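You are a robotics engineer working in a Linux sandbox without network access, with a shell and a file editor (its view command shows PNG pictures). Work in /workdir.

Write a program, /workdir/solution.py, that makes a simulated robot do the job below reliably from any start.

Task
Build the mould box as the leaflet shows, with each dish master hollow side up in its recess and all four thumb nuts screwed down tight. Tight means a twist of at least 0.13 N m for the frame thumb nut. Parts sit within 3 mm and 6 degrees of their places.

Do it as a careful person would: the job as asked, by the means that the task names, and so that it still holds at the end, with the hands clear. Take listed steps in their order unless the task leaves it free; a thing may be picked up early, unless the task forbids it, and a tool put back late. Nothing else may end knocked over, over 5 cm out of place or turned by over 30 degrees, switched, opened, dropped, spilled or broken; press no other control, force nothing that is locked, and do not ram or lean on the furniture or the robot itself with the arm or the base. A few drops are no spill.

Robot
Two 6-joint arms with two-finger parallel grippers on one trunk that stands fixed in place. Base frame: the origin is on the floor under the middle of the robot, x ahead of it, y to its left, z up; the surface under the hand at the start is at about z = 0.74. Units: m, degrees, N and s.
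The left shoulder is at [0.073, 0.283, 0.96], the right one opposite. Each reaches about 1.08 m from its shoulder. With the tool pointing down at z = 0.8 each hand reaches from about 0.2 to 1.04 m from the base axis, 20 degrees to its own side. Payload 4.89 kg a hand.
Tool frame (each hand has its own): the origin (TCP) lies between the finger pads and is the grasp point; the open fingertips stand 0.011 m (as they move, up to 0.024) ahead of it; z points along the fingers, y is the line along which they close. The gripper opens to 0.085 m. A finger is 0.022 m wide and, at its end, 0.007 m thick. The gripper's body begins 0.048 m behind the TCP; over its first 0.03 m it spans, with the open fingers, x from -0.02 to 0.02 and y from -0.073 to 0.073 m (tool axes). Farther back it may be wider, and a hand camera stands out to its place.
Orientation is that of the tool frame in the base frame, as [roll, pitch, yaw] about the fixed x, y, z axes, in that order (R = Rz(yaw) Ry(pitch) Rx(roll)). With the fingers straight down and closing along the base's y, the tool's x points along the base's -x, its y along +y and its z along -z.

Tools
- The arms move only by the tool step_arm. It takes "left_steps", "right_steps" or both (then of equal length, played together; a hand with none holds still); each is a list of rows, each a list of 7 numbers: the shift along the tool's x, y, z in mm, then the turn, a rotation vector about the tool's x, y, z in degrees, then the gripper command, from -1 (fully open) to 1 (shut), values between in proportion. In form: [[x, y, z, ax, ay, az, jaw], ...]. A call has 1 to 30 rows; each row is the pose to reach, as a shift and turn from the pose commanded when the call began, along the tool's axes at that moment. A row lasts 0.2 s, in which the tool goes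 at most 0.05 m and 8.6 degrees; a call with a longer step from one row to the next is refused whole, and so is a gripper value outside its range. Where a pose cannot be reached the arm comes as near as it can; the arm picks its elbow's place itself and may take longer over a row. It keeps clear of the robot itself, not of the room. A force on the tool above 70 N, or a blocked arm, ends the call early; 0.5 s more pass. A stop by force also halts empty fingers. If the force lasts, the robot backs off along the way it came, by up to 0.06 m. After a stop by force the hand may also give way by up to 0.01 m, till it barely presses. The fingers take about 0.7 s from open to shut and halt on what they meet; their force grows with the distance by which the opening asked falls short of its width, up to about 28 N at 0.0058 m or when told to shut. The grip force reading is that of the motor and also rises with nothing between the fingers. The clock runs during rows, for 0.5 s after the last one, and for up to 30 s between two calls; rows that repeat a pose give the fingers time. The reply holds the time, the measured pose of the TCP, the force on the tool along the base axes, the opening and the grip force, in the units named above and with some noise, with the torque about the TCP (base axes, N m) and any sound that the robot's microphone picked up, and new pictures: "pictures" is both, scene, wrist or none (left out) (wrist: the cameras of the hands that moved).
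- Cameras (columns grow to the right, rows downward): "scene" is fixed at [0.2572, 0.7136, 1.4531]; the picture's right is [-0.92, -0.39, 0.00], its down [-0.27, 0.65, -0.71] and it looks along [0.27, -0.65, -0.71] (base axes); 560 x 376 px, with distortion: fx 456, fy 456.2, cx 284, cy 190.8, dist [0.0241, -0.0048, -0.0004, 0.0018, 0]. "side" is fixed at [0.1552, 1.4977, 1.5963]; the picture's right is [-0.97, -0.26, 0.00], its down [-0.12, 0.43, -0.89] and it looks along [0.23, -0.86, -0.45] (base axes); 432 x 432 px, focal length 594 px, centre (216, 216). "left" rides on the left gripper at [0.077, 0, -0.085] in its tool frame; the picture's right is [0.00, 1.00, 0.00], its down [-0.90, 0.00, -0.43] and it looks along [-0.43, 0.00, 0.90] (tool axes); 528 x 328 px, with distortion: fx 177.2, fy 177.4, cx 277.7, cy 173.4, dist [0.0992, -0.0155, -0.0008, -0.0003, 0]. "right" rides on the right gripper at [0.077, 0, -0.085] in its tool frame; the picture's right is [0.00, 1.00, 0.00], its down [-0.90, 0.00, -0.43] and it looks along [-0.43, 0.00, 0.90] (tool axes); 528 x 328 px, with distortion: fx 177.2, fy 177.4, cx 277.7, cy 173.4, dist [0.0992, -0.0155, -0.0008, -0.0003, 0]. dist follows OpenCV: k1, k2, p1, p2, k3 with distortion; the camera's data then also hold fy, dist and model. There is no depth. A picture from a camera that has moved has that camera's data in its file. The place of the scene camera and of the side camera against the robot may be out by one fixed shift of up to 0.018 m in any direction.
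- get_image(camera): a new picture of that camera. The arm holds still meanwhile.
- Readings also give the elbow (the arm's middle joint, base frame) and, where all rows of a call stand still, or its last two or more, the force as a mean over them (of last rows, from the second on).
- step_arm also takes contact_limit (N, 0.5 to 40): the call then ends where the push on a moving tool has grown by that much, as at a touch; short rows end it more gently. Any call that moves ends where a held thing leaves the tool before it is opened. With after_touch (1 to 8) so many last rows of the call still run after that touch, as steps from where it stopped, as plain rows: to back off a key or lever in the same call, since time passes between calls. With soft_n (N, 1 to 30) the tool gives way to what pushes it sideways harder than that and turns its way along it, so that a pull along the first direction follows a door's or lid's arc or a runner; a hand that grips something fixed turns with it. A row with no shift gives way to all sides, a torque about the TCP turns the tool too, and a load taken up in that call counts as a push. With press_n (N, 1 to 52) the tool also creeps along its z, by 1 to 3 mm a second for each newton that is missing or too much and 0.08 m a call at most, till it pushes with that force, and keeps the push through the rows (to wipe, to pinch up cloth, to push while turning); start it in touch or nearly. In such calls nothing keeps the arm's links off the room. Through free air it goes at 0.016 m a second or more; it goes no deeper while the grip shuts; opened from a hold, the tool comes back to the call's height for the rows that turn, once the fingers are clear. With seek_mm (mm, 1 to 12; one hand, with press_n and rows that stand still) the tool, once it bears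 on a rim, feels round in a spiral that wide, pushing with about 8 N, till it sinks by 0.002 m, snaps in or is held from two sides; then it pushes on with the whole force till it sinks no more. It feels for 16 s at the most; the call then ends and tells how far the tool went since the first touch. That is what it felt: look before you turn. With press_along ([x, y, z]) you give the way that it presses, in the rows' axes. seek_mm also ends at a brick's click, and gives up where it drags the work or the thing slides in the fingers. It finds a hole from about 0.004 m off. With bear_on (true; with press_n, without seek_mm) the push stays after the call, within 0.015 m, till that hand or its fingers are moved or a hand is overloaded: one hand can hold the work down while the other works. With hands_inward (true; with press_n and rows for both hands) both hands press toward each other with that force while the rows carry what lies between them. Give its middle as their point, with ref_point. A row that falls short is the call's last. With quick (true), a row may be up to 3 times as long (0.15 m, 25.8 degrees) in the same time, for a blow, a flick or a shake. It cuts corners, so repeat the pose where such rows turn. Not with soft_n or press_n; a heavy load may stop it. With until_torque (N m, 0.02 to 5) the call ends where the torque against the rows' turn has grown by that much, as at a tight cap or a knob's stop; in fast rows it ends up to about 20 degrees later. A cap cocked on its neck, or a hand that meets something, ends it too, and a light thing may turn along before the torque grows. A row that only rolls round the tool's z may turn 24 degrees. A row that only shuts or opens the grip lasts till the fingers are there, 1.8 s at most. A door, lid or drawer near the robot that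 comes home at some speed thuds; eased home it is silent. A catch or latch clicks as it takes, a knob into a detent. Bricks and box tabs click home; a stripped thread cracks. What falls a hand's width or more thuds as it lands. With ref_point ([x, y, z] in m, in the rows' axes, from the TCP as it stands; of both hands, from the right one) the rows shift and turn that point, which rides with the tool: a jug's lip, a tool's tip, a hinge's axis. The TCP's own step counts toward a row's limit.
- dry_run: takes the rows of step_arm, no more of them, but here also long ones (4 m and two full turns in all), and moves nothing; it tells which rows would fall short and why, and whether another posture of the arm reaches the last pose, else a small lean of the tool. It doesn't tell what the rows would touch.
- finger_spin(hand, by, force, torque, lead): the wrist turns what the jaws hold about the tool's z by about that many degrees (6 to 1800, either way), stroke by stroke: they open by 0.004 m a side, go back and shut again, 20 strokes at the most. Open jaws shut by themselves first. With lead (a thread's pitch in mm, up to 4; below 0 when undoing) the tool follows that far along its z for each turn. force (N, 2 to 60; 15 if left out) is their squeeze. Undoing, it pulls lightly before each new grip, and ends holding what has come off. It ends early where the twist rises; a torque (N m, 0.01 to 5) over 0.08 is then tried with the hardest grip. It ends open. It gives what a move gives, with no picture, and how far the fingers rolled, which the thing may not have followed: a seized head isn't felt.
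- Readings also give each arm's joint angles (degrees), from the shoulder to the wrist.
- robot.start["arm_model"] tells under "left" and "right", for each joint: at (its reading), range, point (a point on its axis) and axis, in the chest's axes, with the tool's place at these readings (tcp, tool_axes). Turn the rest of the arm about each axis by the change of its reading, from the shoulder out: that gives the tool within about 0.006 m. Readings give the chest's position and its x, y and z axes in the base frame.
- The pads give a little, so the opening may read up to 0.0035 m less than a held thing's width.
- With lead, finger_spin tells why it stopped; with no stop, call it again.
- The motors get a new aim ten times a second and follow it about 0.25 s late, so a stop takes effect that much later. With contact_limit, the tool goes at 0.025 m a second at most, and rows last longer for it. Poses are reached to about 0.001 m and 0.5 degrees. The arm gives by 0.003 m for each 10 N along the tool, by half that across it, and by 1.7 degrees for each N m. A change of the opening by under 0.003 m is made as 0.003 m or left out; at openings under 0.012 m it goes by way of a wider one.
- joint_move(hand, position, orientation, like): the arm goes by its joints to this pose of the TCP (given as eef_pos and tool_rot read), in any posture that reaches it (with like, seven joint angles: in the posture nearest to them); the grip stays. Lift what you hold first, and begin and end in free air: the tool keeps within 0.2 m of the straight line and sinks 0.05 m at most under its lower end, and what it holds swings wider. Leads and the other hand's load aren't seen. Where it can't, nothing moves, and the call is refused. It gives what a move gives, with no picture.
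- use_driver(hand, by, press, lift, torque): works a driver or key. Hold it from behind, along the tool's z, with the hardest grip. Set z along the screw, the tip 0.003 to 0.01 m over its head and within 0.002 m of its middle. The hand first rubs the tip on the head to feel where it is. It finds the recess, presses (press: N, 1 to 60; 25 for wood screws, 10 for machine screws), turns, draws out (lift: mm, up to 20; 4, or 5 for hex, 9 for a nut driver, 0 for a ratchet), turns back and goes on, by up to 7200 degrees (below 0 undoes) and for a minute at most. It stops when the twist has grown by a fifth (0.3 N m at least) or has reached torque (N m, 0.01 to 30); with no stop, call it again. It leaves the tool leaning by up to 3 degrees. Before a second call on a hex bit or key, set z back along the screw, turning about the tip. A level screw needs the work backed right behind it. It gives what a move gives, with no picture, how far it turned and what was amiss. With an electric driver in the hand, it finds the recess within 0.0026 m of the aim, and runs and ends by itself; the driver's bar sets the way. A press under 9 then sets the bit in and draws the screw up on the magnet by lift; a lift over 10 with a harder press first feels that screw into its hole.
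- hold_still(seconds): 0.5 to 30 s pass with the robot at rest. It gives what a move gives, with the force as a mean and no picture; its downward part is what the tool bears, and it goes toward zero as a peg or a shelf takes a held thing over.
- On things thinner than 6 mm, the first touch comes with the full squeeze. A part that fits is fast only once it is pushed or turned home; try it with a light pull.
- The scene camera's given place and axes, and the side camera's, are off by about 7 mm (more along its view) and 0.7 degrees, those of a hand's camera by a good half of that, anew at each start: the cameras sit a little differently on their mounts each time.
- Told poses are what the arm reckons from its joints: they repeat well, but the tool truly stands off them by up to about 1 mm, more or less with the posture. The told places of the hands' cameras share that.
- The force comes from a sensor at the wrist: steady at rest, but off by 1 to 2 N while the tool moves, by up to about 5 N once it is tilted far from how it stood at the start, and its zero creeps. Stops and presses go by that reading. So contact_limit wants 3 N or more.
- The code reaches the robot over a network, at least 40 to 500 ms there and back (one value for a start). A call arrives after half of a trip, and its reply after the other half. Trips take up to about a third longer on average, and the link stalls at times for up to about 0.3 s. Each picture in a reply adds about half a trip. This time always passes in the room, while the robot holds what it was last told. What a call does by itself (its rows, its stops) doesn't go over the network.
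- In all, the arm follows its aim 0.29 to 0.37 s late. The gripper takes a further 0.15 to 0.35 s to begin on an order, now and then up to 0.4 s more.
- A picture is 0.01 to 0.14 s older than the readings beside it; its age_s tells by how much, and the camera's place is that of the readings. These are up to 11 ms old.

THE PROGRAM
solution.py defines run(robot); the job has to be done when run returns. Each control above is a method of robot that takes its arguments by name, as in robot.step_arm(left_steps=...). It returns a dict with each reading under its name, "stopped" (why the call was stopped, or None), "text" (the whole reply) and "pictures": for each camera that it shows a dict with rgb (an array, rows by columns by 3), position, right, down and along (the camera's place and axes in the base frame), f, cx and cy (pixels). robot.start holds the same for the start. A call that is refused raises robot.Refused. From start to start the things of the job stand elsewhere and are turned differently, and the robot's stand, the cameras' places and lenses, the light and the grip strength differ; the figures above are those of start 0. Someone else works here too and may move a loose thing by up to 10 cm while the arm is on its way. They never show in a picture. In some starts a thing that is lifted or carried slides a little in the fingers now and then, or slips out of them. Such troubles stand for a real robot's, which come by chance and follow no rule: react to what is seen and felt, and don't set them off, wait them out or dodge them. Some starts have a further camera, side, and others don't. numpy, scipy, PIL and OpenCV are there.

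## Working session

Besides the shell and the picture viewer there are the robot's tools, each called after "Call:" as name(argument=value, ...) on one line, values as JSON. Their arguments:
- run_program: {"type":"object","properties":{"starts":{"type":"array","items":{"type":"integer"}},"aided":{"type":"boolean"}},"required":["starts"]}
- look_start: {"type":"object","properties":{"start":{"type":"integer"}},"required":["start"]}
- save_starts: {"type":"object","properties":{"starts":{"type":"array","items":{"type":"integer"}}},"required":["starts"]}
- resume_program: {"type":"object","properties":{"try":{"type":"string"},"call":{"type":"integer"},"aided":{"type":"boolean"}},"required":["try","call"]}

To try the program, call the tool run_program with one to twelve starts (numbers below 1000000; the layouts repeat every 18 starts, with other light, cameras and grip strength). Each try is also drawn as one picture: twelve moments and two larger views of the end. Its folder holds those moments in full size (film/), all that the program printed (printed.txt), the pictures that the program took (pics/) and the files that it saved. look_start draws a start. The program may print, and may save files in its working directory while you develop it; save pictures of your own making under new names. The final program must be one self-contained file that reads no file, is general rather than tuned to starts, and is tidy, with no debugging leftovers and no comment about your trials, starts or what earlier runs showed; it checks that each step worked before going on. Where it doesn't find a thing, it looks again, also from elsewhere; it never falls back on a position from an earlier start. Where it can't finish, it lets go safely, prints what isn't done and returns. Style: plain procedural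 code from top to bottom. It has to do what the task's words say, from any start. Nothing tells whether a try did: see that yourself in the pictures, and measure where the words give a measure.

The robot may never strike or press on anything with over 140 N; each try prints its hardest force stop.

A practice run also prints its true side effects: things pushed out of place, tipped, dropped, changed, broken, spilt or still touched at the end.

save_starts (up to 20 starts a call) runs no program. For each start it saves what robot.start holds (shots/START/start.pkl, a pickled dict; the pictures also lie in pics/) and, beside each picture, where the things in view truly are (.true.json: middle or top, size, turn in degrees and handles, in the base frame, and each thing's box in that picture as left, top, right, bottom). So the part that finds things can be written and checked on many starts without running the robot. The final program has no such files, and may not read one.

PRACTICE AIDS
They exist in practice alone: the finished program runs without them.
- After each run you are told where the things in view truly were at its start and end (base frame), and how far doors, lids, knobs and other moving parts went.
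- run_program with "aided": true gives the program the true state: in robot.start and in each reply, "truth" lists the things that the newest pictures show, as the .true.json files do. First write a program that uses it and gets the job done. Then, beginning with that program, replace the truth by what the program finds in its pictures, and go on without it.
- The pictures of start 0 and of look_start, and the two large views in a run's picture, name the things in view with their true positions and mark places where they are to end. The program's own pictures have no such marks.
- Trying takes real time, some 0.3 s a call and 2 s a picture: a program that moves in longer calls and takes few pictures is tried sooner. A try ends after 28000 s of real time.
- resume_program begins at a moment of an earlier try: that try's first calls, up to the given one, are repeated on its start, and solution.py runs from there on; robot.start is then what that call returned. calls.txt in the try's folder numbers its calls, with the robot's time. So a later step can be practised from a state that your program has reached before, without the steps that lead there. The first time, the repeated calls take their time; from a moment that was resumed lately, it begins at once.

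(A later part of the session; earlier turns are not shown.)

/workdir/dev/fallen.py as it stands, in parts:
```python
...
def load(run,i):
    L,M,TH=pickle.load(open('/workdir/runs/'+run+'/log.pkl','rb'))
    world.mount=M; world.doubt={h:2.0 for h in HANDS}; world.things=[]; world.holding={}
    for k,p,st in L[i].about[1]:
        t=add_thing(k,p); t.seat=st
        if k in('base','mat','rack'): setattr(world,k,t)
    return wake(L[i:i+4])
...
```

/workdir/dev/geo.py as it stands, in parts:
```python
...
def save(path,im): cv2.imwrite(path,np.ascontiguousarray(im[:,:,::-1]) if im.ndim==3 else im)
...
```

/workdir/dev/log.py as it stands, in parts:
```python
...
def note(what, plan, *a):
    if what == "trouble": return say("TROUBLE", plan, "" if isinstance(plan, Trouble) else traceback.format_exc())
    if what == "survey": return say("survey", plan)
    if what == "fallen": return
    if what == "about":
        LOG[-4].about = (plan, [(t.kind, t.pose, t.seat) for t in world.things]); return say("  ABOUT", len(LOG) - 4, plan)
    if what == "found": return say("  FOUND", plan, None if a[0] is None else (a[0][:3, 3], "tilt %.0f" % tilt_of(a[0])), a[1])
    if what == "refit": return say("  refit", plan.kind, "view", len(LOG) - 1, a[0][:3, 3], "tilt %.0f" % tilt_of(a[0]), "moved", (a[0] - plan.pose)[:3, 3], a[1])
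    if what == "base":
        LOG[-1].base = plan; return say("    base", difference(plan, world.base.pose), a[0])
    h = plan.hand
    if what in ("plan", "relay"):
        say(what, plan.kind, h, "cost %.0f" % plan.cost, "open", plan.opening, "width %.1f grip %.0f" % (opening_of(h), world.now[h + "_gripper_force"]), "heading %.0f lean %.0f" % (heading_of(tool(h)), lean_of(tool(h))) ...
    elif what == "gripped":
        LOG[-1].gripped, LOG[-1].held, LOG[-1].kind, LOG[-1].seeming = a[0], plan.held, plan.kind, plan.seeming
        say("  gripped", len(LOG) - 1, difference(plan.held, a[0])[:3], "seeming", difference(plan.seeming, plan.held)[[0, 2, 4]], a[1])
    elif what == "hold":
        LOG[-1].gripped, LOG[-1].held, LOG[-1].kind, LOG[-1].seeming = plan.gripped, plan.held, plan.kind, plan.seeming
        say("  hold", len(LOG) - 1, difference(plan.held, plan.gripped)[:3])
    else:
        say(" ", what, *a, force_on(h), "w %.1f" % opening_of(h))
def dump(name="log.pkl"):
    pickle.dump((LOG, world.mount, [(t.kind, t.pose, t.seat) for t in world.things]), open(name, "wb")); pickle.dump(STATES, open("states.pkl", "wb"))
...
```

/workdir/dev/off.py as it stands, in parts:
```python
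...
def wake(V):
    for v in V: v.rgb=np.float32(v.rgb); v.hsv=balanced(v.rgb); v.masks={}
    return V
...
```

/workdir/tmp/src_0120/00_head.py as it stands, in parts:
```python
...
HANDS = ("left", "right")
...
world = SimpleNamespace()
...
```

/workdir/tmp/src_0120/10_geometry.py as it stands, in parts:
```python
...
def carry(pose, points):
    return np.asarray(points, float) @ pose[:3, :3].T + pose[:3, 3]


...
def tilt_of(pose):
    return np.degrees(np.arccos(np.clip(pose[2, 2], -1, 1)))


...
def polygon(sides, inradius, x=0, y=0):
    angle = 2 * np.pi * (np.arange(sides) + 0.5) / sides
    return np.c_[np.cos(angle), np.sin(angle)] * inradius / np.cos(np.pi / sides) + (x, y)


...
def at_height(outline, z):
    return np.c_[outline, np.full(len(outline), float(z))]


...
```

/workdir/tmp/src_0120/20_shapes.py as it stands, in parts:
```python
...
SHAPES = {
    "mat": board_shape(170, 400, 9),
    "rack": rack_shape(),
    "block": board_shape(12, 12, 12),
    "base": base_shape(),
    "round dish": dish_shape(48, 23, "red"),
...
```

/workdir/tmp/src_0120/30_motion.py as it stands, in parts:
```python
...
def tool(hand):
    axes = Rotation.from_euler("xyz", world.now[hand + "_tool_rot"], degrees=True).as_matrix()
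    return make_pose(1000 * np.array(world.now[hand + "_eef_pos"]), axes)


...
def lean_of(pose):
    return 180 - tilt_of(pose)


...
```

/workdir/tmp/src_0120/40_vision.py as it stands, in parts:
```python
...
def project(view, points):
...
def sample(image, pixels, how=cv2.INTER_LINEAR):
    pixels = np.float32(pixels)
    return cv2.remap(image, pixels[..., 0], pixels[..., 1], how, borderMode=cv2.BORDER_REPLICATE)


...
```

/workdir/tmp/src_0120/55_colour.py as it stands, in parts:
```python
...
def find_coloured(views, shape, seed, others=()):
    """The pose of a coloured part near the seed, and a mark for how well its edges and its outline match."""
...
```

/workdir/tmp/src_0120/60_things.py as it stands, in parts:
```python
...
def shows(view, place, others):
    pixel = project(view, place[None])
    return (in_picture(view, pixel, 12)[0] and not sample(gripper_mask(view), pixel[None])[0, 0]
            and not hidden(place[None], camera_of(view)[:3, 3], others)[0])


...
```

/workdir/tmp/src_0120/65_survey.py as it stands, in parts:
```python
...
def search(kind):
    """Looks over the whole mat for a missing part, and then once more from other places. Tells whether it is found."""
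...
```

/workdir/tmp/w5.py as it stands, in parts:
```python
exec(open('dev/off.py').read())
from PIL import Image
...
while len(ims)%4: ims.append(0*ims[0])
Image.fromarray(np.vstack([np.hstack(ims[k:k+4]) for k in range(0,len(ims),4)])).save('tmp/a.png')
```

```bash
cd /workdir; cat > dev/nutset.py <<'E'
exec(open('dev/off.py').read())
import re
out=[]
for run in sorted(glob.glob('runs/02[4-9]_start*')+glob.glob('runs/03*_start*')):
    if not os.path.exists(run+'/log.pkl'): continue
    V,M,TH=pickle.load(open(run+'/log.pkl','rb'))
    lines=open(run+'/notes.txt').read().split('\n')
    last=None
    for l in lines:
        m=re.search(r'refit nut view (\d+) \[(.*?)\] tilt (\d+)',l)
        if m: last=(int(m[1]),np.array(m[2].split(),float),int(m[3]))
        m=re.search(r'gripped (\d+)',l)
        if m and V[int(m[1])].kind=='nut':
            i=int(m[1]); out.append(dict(run=run[5:],i=i,view=V[i],over=V[last[0]],side=V[last[0]-1],place=last[1],tilt=last[2],mount=M))
pickle.dump(out,open('tmp/nutset.pkl','wb')); print(len(out))
E
python3 dev/nutset.py; cat > tmp/n1.py <<'E'
exec(open('dev/off.py').read())
from PIL import Image
S=pickle.load(open('tmp/nutset.pkl','rb'))
ims=[]
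for k,s in enumerate(S):
    v=s['view']; world.mount=s['mount']; v.rgb=np.float32(v.rgb)
    g=np.stack(np.meshgrid(np.linspace(-16,16,110),np.linspace(-16,16,110),indexing='ij'),-1)
    P=carry(v.tool@v.held,np.c_[g.reshape(-1,2),np.full(110*110,6.0)])
    im=np.uint8(sample(v.rgb,project(v,P).reshape(110,110,2),cv2.INTER_CUBIC).clip(0,255))
    cv2.putText(im,'%d %s'%(k,s['run'][-2:]),(2,10),0,0.35,(255,255,255),1); ims.append(im)
while len(ims)%14: ims.append(0*ims[0])
Image.fromarray(np.vstack([np.hstack(ims[k:k+14]) for k in range(0,len(ims),14)])).save('tmp/a.png')
E
python3 tmp/n1.py
```

```text
102
```

View /workdir/tmp/a.png

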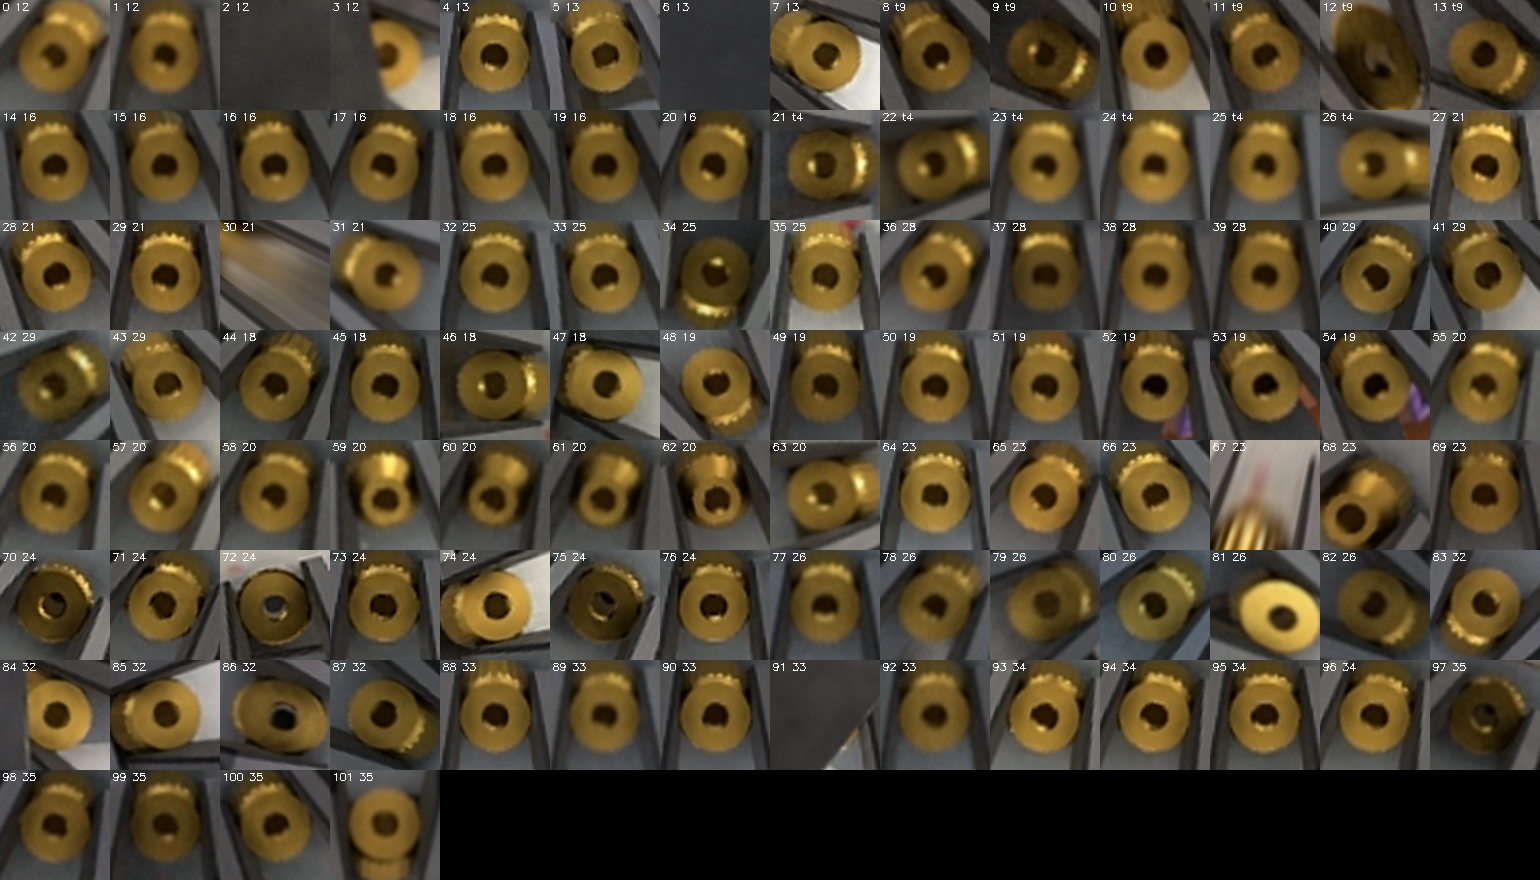

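```bash
cd /workdir; cat > tmp/n2.py <<'E'
exec(open('dev/off.py').read())
from PIL import Image
S=pickle.load(open('tmp/nutset.pkl','rb'))
ims=[]
for k,s in enumerate(S):
    v=s['view']; world.mount=s['mount']
    if s['tilt']>8 or lean_of(v.tool)>8 or k in (59,60,61,62,68):
        print(k,s['run'],s['i'],s['place'],s['tilt'],'lean %.0f'%lean_of(v.tool))
        for w,p in ((s['side'],s['place']),(s['over'],s['place']),(v,s['place'])):
            px=project(w,p[None])[0].astype(int)
            im=cv2.getRectSubPix(np.uint8(w.rgb),(44,44),(float(px[0]),float(px[1])))
            im=cv2.resize(im,None,fx=3,fy=3,interpolation=cv2.INTER_CUBIC); cv2.putText(im,str(k),(2,12),0,0.45,(255,0,0),1); ims.append(im)
while len(ims)%12: ims.append(0*ims[0])
Image.fromarray(np.vstack([np.hstack(ims[k:k+12]) for k in range(0,len(ims),12)])).save('tmp/a.png')
E
python3 tmp/n2.py
```

```text
10 024_start9 153 [837.5  52.2 746. ] 0 lean 15
12 024_start9 168 [434.  181.2 746. ] 0 lean 15
30 026_start21 155 [653.9 467.5 750.9] 90 lean 45
59 028_start20 165 [587.7 303.7 755. ] 0 lean 0
60 028_start20 185 [434.4 -34.  755. ] 0 lean 0
61 028_start20 205 [434.1 -33.1 755. ] 0 lean 0
62 028_start20 212 [432. -27. 755.] 0 lean 0
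67 028_start23 157 [382.9 193.8 751.1] 87 lean 42
68 028_start23 163 [425.4 -91.6 754.9] 0 lean 0
70 028_start24 152 [310.7 387.3 755. ] 0 lean 15
72 028_start24 166 [237.6 358.5 746.1] 0 lean 30
75 028_start24 188 [299.1 424.9 755. ] 0 lean 15
79 028_start26 153 [751.7 376.2 748.6] 34 lean 34
81 028_start26 168 [649.1 383.2 749.4] 24 lean 24
97 028_start35 176 [261.4 384.8 755. ] 0 lean 15
```

View /workdir/tmp/a.png

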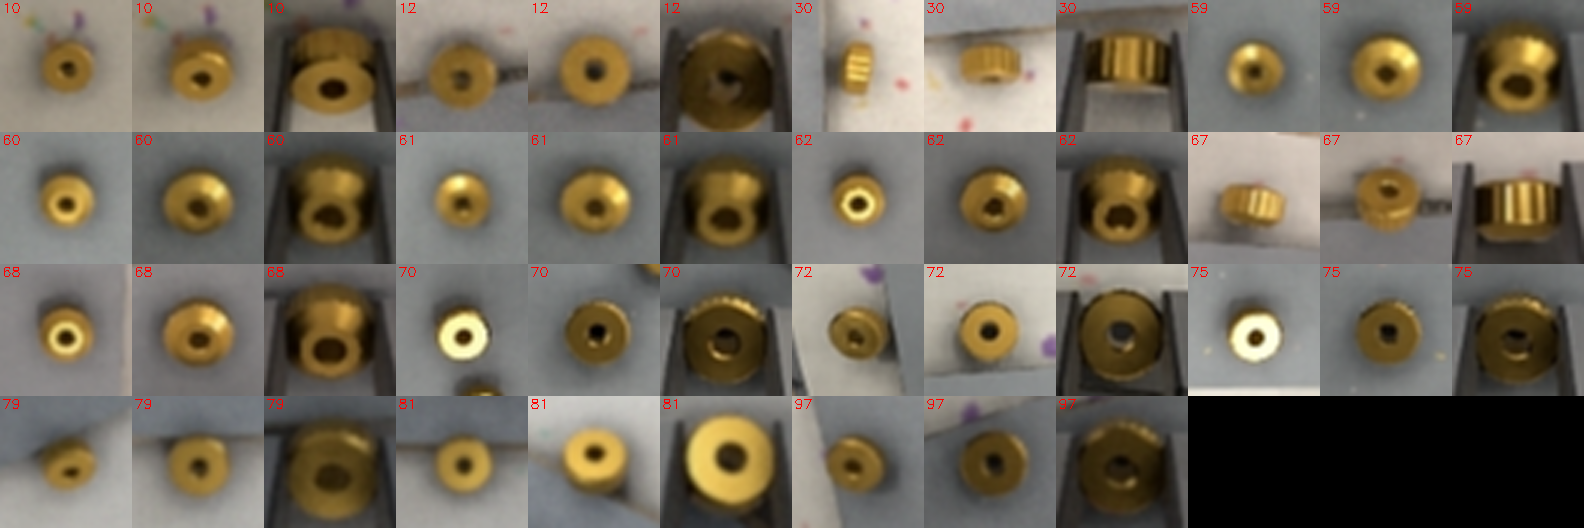

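```bash
cd /workdir; cat > tmp/n3.py <<'E'
exec(open('dev/off.py').read())
from PIL import Image
S=pickle.load(open('tmp/nutset.pkl','rb'))
ims=[]
for k in (2,3,6,84,86,91,12,101):
    s=S[k]; v=s['view']; world.mount=s['mount']
    print(k,s['run'],s['i'],s['place'],s['tilt'],'lean %.0f'%lean_of(v.tool), v.held[:3,3], v.held[:3,2], v.opening)
    ims.append(cv2.resize(np.uint8(v.rgb)[170:270,218:338],None,fx=3,fy=3,interpolation=cv2.INTER_CUBIC))
Image.fromarray(np.vstack([np.hstack(ims[k:k+4]) for k in range(0,len(ims),4)])).save('tmp/a.png')
E
python3 tmp/n3.py
```

```text
2 024_start12 146 [548.9 153.2 755. ] 0 lean 0 [-0.1 -0.  23.1] [ 0. -0. -1.] 21.7
3 024_start12 153 [648.6 153.1 755.1] 0 lean 0 [-0.5 -0.  20.7] [-0.  0. -1.] 21.7
6 024_start13 153 [562.5 135.6 755. ] 0 lean 0 [-0.5  0.  22.2] [ 0.  0. -1.] 21.5
84 028_start32 140 [729.6 205.4 755. ] 0 lean 0 [ 0.4 -0.  20.5] [ 0. -0. -1.] 22.0
86 028_start32 158 [394.8  94.5 746. ] 0 lean 0 [-4.8  0.  20.6] [ 0. -0. -1.] 21.2
91 028_start33 157 [834.4  81.5 755. ] 0 lean 0 [ 0.6 -0.  22.8] [ 0.  0. -1.] 21.3
12 024_start9 168 [434.  181.2 746. ] 0 lean 15 [-4.4  0.1 26.1] [-0.3 -0.  -1. ] 21.6
101 028_start35 207 [238.2 167.9 745.9] 0 lean 0 [-4.6  0.1 20.8] [-0.  0. -1.] 21.8
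```

View /workdir/tmp/a.png

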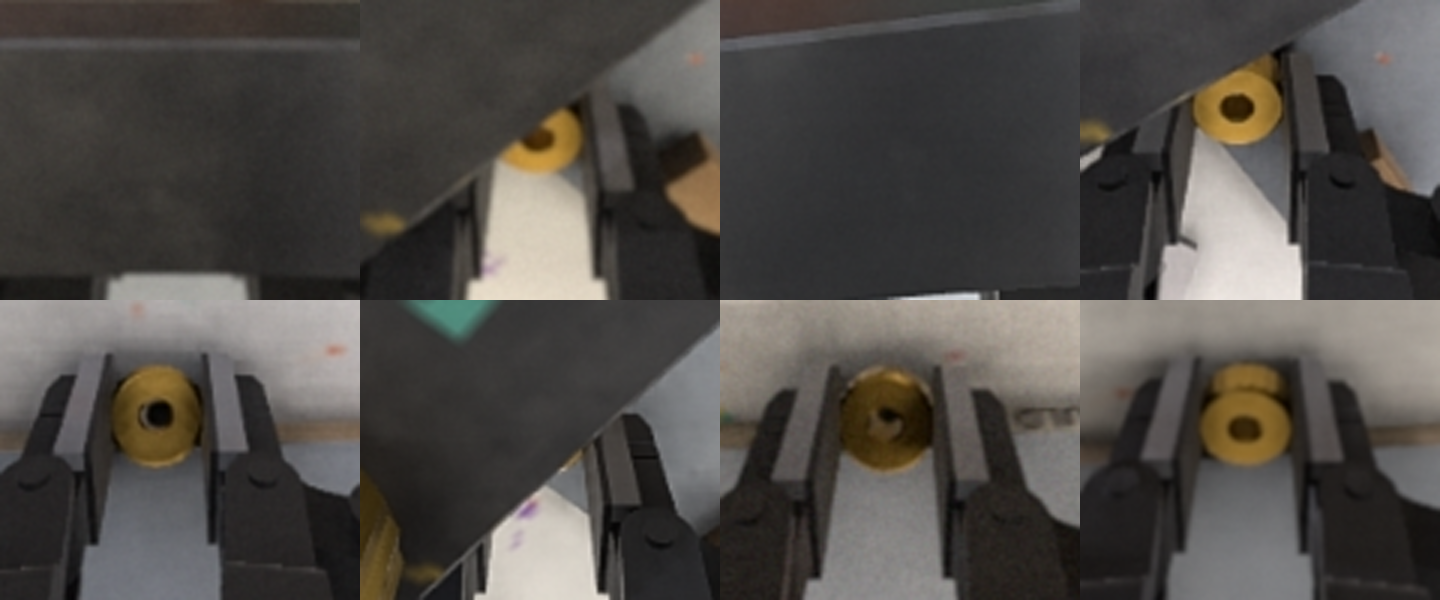

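```bash
cd /workdir; cat > tmp/n4.py <<'E'
exec(open('dev/off.py').read())
from multiprocessing import Pool
S=pickle.load(open('tmp/nutset.pkl','rb'))
def one(k):
    s=S[k]; world.mount=s['mount']; world.doubt={h:2.0 for h in HANDS}
    V=wake([s['side'],s['over']])
    V=[v for v in V if shows(v,s['place'],())] or V
    return find_coloured(V,SHAPES['nut'],s['place'])
with Pool(4) as p: R=p.map(one,range(len(S)))
pickle.dump(R,open('tmp/nutfit.pkl','wb'))
E
nproc; time python3 tmp/n4.py; cat > tmp/n5.py <<'E'
exec(open('dev/off.py').read())
S=pickle.load(open('tmp/nutset.pkl','rb')); R=pickle.load(open('tmp/nutfit.pkl','rb'))
def feat(v,pose,radii):
    P=carry(pose,np.array([at_height(polygon(24,r),6) for r in radii]).reshape(-1,3))
    b=np.log(sample(v.rgb,project(v,P)[None])[0].sum(1)+10)
    return b
rows=[]
for k,(s,(pose,mark)) in enumerate(zip(S,R)):
    world.mount=s['mount']; world.doubt={h:2.0 for h in HANDS}
    V=wake([s['side'],s['over']])
    f=[]
    for v in V:
        b=feat(v,pose,(5.5,6.5,7.5,8.5))
        f+=[100*b.std(), 100*np.median(abs(b-np.median(b)))]
    rows.append((k,s['run'],tilt_of(pose),mark,f))
for k,run,t,m,f in sorted(rows,key=lambda r:-min(r[4][1],r[4][3]))[:24]: print(k,run,'tilt %.0f mark %.2f'%(t,m),np.array(f), '<<<' if k in (59,60,61,62,68) else '')
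print()
for k,run,t,m,f in sorted(rows,key=lambda r:-r[4][3])[:16]: print(k,run,'tilt %.0f mark %.2f'%(t,m),np.array(f), '<<<' if k in (59,60,61,62,68) else '')
E
python3 tmp/n5.py
```

```text
2
59 028_start20 tilt 0 mark 0.79 [23.6 15.1 21.4  8.7] <<<
60 028_start20 tilt 0 mark 0.76 [13.6  8.7 24.9  9.9] <<<
68 028_start23 tilt 0 mark 0.79 [23.1 21.8 23.1  8. ] <<<
62 028_start20 tilt 0 mark 0.84 [26.9 26.8 24.5  7.1] <<<
61 028_start20 tilt 0 mark 0.82 [20.   8.5 19.3  5.7] <<<
47 028_start18 tilt 0 mark 0.77 [6.  5.7 9.5 9. ] 
72 028_start24 tilt 0 mark 0.86 [12.1  9.2  5.7  4.9] 
67 028_start23 tilt 90 mark 0.66 [ 7.2  4.6 24.1  8.5] 
86 028_start32 tilt 32 mark 0.64 [46.6 14.4 44.2  4. ] 
75 028_start24 tilt 0 mark 0.54 [64.  65.3  4.6  3.8] 
34 026_start25 tilt 0 mark 0.74 [ 5.6  4.3 11.6  3.7] 
12 024_start9 tilt 39 mark 0.81 [4.8 3.3 4.2 3.6] 
30 026_start21 tilt 89 mark 0.61 [11.3  8.2  5.3  3.2] 
97 028_start35 tilt 0 mark 0.78 [4.2 3.1 4.7 3.7] 
22 025_start4 tilt 0 mark 0.69 [ 4.2  2.9 10.8  6.4] 
81 028_start26 tilt 39 mark 0.76 [8.2 7.1 3.7 2.6] 
42 026_start29 tilt 0 mark 0.79 [3.3 2.5 7.  3.2] 
29 026_start21 tilt 0 mark 0.81 [5.1 4.4 3.2 2.4] 
85 028_start32 tilt 0 mark 0.81 [4.6 2.4 5.6 4.9] 
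37 026_start28 tilt 0 mark 0.79 [5.2 2.6 3.9 2.4] 
98 028_start35 tilt 0 mark 0.77 [8.3 8.6 3.3 2.2] 
21 025_start4 tilt 0 mark 0.77 [3.4 2.7 3.9 2.2] 
74 028_start24 tilt 0 mark 0.81 [4.2 2.2 5.7 4.5] 
77 028_start26 tilt 0 mark 0.84 [7.  6.6 3.  2.2] 

60 028_start20 tilt 0 mark 0.76 [13.6  8.7 24.9  9.9] <<<
47 028_start18 tilt 0 mark 0.77 [6.  5.7 9.5 9. ] 
59 028_start20 tilt 0 mark 0.79 [23.6 15.1 21.4  8.7] <<<
67 028_start23 tilt 90 mark 0.66 [ 7.2  4.6 24.1  8.5] 
68 028_start23 tilt 0 mark 0.79 [23.1 21.8 23.1  8. ] <<<
62 028_start20 tilt 0 mark 0.84 [26.9 26.8 24.5  7.1] <<<
22 025_start4 tilt 0 mark 0.69 [ 4.2  2.9 10.8  6.4] 
6 024_start13 tilt 0 mark 0.70 [2.8 1.7 7.  6.3] 
61 028_start20 tilt 0 mark 0.82 [20.   8.5 19.3  5.7] <<<
70 028_start24 tilt 0 mark 0.65 [2.5 1.1 5.6 5.3] 
72 028_start24 tilt 0 mark 0.86 [12.1  9.2  5.7  4.9] 
85 028_start32 tilt 0 mark 0.81 [4.6 2.4 5.6 4.9] 
79 028_start26 tilt 33 mark 0.76 [4.7 1.7 5.6 4.7] 
74 028_start24 tilt 0 mark 0.81 [4.2 2.2 5.7 4.5] 
2 024_start12 tilt 0 mark 0.59 [ 6.9  2.1 19.   4.3] 
86 028_start32 tilt 32 mark 0.64 [46.6 14.4 44.2  4. ] 
real	0m14.741s
user	0m27.502s
sys	0m0.867s
```

```bash
cd /workdir; cat >> tmp/n5.py <<'E'
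print()
for k,run,t,m,f in sorted(rows,key=lambda r:-min(r[4][0],r[4][2]))[:14]: print(k,run,'tilt %.0f mark %.2f'%(t,m),np.array(f), '<<<' if k in (59,60,61,62,68) else '')
E
python3 tmp/n5.py | tail -14; grep -B3 -A14 "gripped 158" runs/028_start32/notes.txt | cut -c1-160;  grep -B3 -A12 "gripped 168" runs/024_start9/notes.txt | cut -c1-160
```

```text
86 028_start32 tilt 32 mark 0.64 [46.6 14.4 44.2  4. ] 
62 028_start20 tilt 0 mark 0.84 [26.9 26.8 24.5  7.1] <<<
68 028_start23 tilt 0 mark 0.79 [23.1 21.8 23.1  8. ] <<<
59 028_start20 tilt 0 mark 0.79 [23.6 15.1 21.4  8.7] <<<
61 028_start20 tilt 0 mark 0.82 [20.   8.5 19.3  5.7] <<<
60 028_start20 tilt 0 mark 0.76 [13.6  8.7 24.9  9.9] <<<
67 028_start23 tilt 90 mark 0.66 [ 7.2  4.6 24.1  8.5] 
2 024_start12 tilt 0 mark 0.59 [ 6.9  2.1 19.   4.3] 
47 028_start18 tilt 0 mark 0.77 [6.  5.7 9.5 9. ] 
72 028_start24 tilt 0 mark 0.86 [12.1  9.2  5.7  4.9] 
34 026_start25 tilt 0 mark 0.74 [ 5.6  4.3 11.6  3.7] 
30 026_start21 tilt 89 mark 0.61 [11.3  8.2  5.3  3.2] 
55 028_start20 tilt 0 mark 0.80 [6.2 5.1 4.8 2. ] 
79 028_start26 tilt 33 mark 0.76 [4.7 1.7 5.6 4.7] 
 1797 #756   refit nut view 155 [394.7  94.7 748.6] tilt 25 moved [-2.2  0.4 -2.8] 0.72
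 1812 #760   refit nut view 156 [395.3  95.3 751.4] tilt 47 moved [0.7 0.6 2.8] 0.69
 1823 #764   refit nut view 157 [394.8  94.5 746. ] tilt 0 moved [-0.5 -0.8 -5.4] 0.69
 1837 #770   gripped 158 [-1.  0. -0.] seeming [-1.1  0.4  2.1] 0.50
 1840 #771 relay nut left cost 25 open 38 width 21.2 grip 31 heading -2 lean 0 -> heading 15 [444.2  24.5 754.4]
 1843 #773   slid [-2.7 -0.1  4.1 -0.  -9.4 -0. ] 0.12 [-0.7  0.2  1.2] w 21.2
 1843 #773   hold 159 [-0.8 -0.1 -0. ]
 1860 #781   refit nut view 161 [445.   24.5 755. ] tilt 0 moved [0.4 0.2 0.6] 0.77
 1860 #781 STEP nut
 1875 #788   refit nut view 163 [444.6  24.6 754.9] tilt 0 moved [-0.4  0.1 -0.1] 0.81
 1885 #794   gripped 164 [-0.4  0.1 -0. ] seeming [-0.3  0.3 -1.5] 0.75
 1888 #795 plan nut right cost 10 open 38 width 21.6 grip 30 heading 7 lean 0 -> heading -0 [710.9 -20.9 833.8]
 1892 #797   hold 165 [0.1 0.1 0. ]
 1892 #797     base [-0.6  0.4  0.  -0.  -0.  -0.3] 0.70
 1896 #799   hold 166 [0.1 0.1 0. ]
 1896 #799     base [-0.3  0.7  0.1 -0.  -0.  -0.2] 0.70
 1900 #801   touch 6.70 [-0.4 -0.7 -0.2] w 21.6
 1906 #804   pull 2.40 6.40 [ 0.3 -3.7 -3.3] w 21.6
 1922 #843   refit nut view 165 [433.9 180.2 750.8] tilt 45 moved [-1.9  0.5 -0.9] 0.70
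 1934 #849   refit nut view 166 [434.1 180.6 751. ] tilt 50 moved [0.2 0.3 0.2] 0.73
 1943 #853   refit nut view 167 [434.  181.2 746. ] tilt 0 moved [-0.2  0.7 -4.9] 0.72
 1956 #859   gripped 168 [-1.   0.1 -0. ] seeming [-1.3  1.1  0.5] 0.51
 1959 #860 relay nut right cost 72 open 38 width 21.6 heading -5 lean 15 -> heading 0 [484.1 -83.9 754.3]
 1963 #862   slid [ -2.6  -0.    1.8   0.  -10.7  -0. ] 0.17 [-1.1 -0.7  0.2] w 21.6
 1963 #862   hold 169 [-0.4  0.  -0. ]
 1980 #870   refit nut view 171 [483.9 -83.  755. ] tilt 0 moved [-0.6  0.4  0.7] 0.81
 1980 #870 STEP nut
 1994 #876   refit nut view 173 [483.8 -83.  755. ] tilt 0 moved [-0. -0. -0.] 0.80
 2004 #882   gripped 174 [-0.2  0.   0. ] seeming [-0.4  0.6 -1.4] 0.76
 2006 #883 plan nut right cost 27 open 38 width 21.6 heading 12 lean 0 -> heading -0 [750.7   1.5 833.9]
 2010 #885   hold 175 [0.2 0.1 0. ]
 2010 #885     base [ 0.6  0.1  0.   0.  -0.   0. ] 0.72
 2014 #887   hold 176 [0.2 0.1 0. ]
 2014 #887     base [0.3 0.  0.  0.  0.  0. ] 0.72
```

```bash
cd /workdir; cat src/65_survey.py; cat dev/ed.py; cat tmp/t12.py; grep ABOUT runs/028_start19/notes.txt
```

```text
# ---------------------------------------------------------------- looking round

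SIDE = {"left": 1, "right": -1}


def park(hand):
    if hand not in world.parked:
        travel(hand, pointing_down((400, 430 * SIDE[hand], TABLE + 320)))
        world.parked.add(hand)


def other_than(hand):
    return HANDS[1 - HANDS.index(hand)]


def use(hand):
    """Takes the other hand out of the way."""
    park(other_than(hand))
    world.parked.discard(hand)


def view_from(hand, pose):
    use(hand)
    travel(hand, pose)
    return look(hand)


def aimed_at(hand, target, distance, heading=0, lean=0):
    """The tool pose from which the hand's camera looks at the target."""
    pose = pointing_down((0, 0, 0), heading, lean)
    camera = pose @ world.mount[hand]
    return shifted(pose, target - camera[:3, 3] - distance * camera[:3, 2])


def views_round_base(hand, base):
    stations = ((0, -15, 270, 30), (-75, -15, 250, 25), (75, -15, 250, 25), (0, 10, 240, -10), (0, -25, 190, 20))
    return [view_from(hand, aimed_at(hand, base[:3, 3] + spin((0, 0, heading)) @ (ahead, 0, 0), distance, heading, lean))
            for heading, lean, distance, ahead in stations]


def sweep(hand):
    """Close views over this hand's half of the mat."""
    places = carry(world.mat.pose, [(x, SIDE[hand] * y, 165) for x, y in ((-90, 60), (-90, 220), (-90, 380), (110, 360), (110, 190))])
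    return [view_from(hand, pointing_down(np.maximum(place, (NEAREST, -900, 0)), 0, -12)) for place in places]


def look_about(place):
    """Looks from four sides at what lies about a place, and books the missing parts that are there."""
    hand, middle = "left" if place[1] > 0 else "right", world.mat.pose[:2, 3]
    x, y = np.maximum(np.minimum(place[:2], middle + (70, 400)), (NEAREST + 40, max(middle[1] - 400, -440)))
    world.opening[hand] = OPEN
    views = [view_from(hand, pointing_down((x + ahead, y - heading / 2, TABLE + 200), heading, lean))
             for heading, ahead, lean in ((-60, -10, -10), (0, -40, -5), (0, 90, -25), (60, -10, -10))]
    note("about", place)
    for kind in filter(missing, PANELS + ("frame",)):
        pose, mark = find_fallen(views, kind)
        note("found", kind, pose, mark)
        if mark > 0.66:
            add_thing(kind, min((pose @ turn for turn in same_looking(kind)), key=tilt_of))
    notice(views)


def search(kind):
    """Looks over the whole mat for a missing part, and then once more from other places. Tells whether it is found."""
    stations = ((-90, -270), (90, -270), (90, -90), (-90, -90), (-90, 130), (90, 130), (90, 350), (-90, 350), (0, -440))
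    for shift, (x, y) in product((0, 90), stations):
        look_about(carry(world.mat.pose, (x, y + shift, 0)))
        if loose_parts(kind):
            return True
    return False


def find_board(views, kind, z, slack=LEVEL):
    pose, backing = find_flat(views, SHAPES[kind], z, slack)
    if backing < 0.25:
        raise Trouble(f"the {kind} is not found")
    return pose


def survey(stations):
    """Looks over the table from these stations, calibrates both cameras on the base, and books all that is there."""
    world.things, world.mount, world.doubt = [], dict(world.told_mount), dict.fromkeys(HANDS, 8.0)
    views = [view_from(hand, pointing_down((x, y * SIDE[hand], TABLE + 250), 0, -5)) for hand in HANDS[::-1] for x, y in stations]
    base, found = find_board(views, "base", BASE_TOP, (10, 10, 3, 1, 1, 3)), []
    world.mat = add_thing("mat", find_board(views, "mat", MAT))
    for hand in HANDS:
        round_base = views_round_base(hand, base)
        found.append(calibrate(round_base, base))
        views += round_base + sweep(hand)
    note("survey", difference(*found))
    if np.linalg.norm(difference(*found)) > 5:
        raise Trouble("the two cameras disagree about the base")
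    world.base = add_thing("base", nudged(found[0], difference(found[1], found[0]) / 2))
    world.mat.pose = find_board(views, "mat", MAT)
    world.rack = add_thing("rack", fit(views, SHAPES["rack"], world.mat.pose @ flat(0, -286, 15), LEVEL)[0])
    frame = add_thing("frame", find_board(views[:4], "frame", MAT + 20))
    for x, y in CORNERS:
        add_thing("block", frame.pose @ flat(STUD * x, STUD * y, -4))
    find_panels(views)
    notice(views)


def take_stock():
    """Surveys the table, and where that fails does so again from elsewhere."""
    for stations in (((360, 220), (600, 220)), ((420, 120), (660, 320)), ((380, 340), (620, 60))):
        try:
            return survey(stations)
        except MISHAPS as trouble:
            print(f"Looking again: {trouble}.")
    raise Trouble("the kit is not found")
def sub(f,a,b):
    f='/workdir/src/'+f; s=open(f).read(); assert s.count(a)==1,(f,s.count(a),a); open(f,'w').write(s.replace(a,b))
def func(f,name,text):
    """replace top-level def name in file f by text"""
    import re
    f='/workdir/src/'+f; s=open(f).read(); m=re.search(r'^(@cache\n)?def %s\(.*?(?=^\S|\Z)'%name,s.replace('\n\n\n','\n\n\n'),re.S|re.M)
    a=m.start(); body=s.index('\n',s.index('def '+name,a))+1; n=re.search(r'^\S',s[body:],re.M); b=body+n.start() if n else len(s)
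    open(f,'w').write(s[:a]+(text.strip('\n')+('\n\n\n' if n else '\n') if text else '')+s[b:])
exec(open('/workdir/dev/fallen.py').read())
def tn(run,i,kind):
    V=load(run,i)
    for t in things_of(kind):
        if t.seat is None and np.linalg.norm(t.pose[:2,3]-V[1].tool[:2,3])<120: forget(t)
    n=len(world.things); t0=time.time()
    for v in V: print('   seeds',[p[1].round().tolist() for p in stray_patches(v,kind)])
    notice(V)
    T=[1000*np.array(t['centre']) for t in truth_of(V) if NAME.get(t['name'])==kind]
    print(run,i,'%.0fs'%(time.time()-t0),[(t.kind,t.pose[:3,3],'tilt %.0f'%tilt_of(t.pose)) for t in world.things[n:]],T)
if __name__=='__main__':
    for i in (27,39,51): tn('024_start10',i,'round dish')
 1195 #665   ABOUT 142 [ 632.5 -232.   892.6]
 1697 #817   ABOUT 166 [ 629.  -232.4  884.2]
 1716 #825   ABOUT 170 [ 539.5 -364.3  747.6]
 1748 #846   ABOUT 177 [ 629.1 -232.1  883.1]
 1768 #854   ABOUT 181 [ 539.5 -364.3  747.6]
 1797 #875   ABOUT 188 [ 628.2 -232.4  883.5]
```

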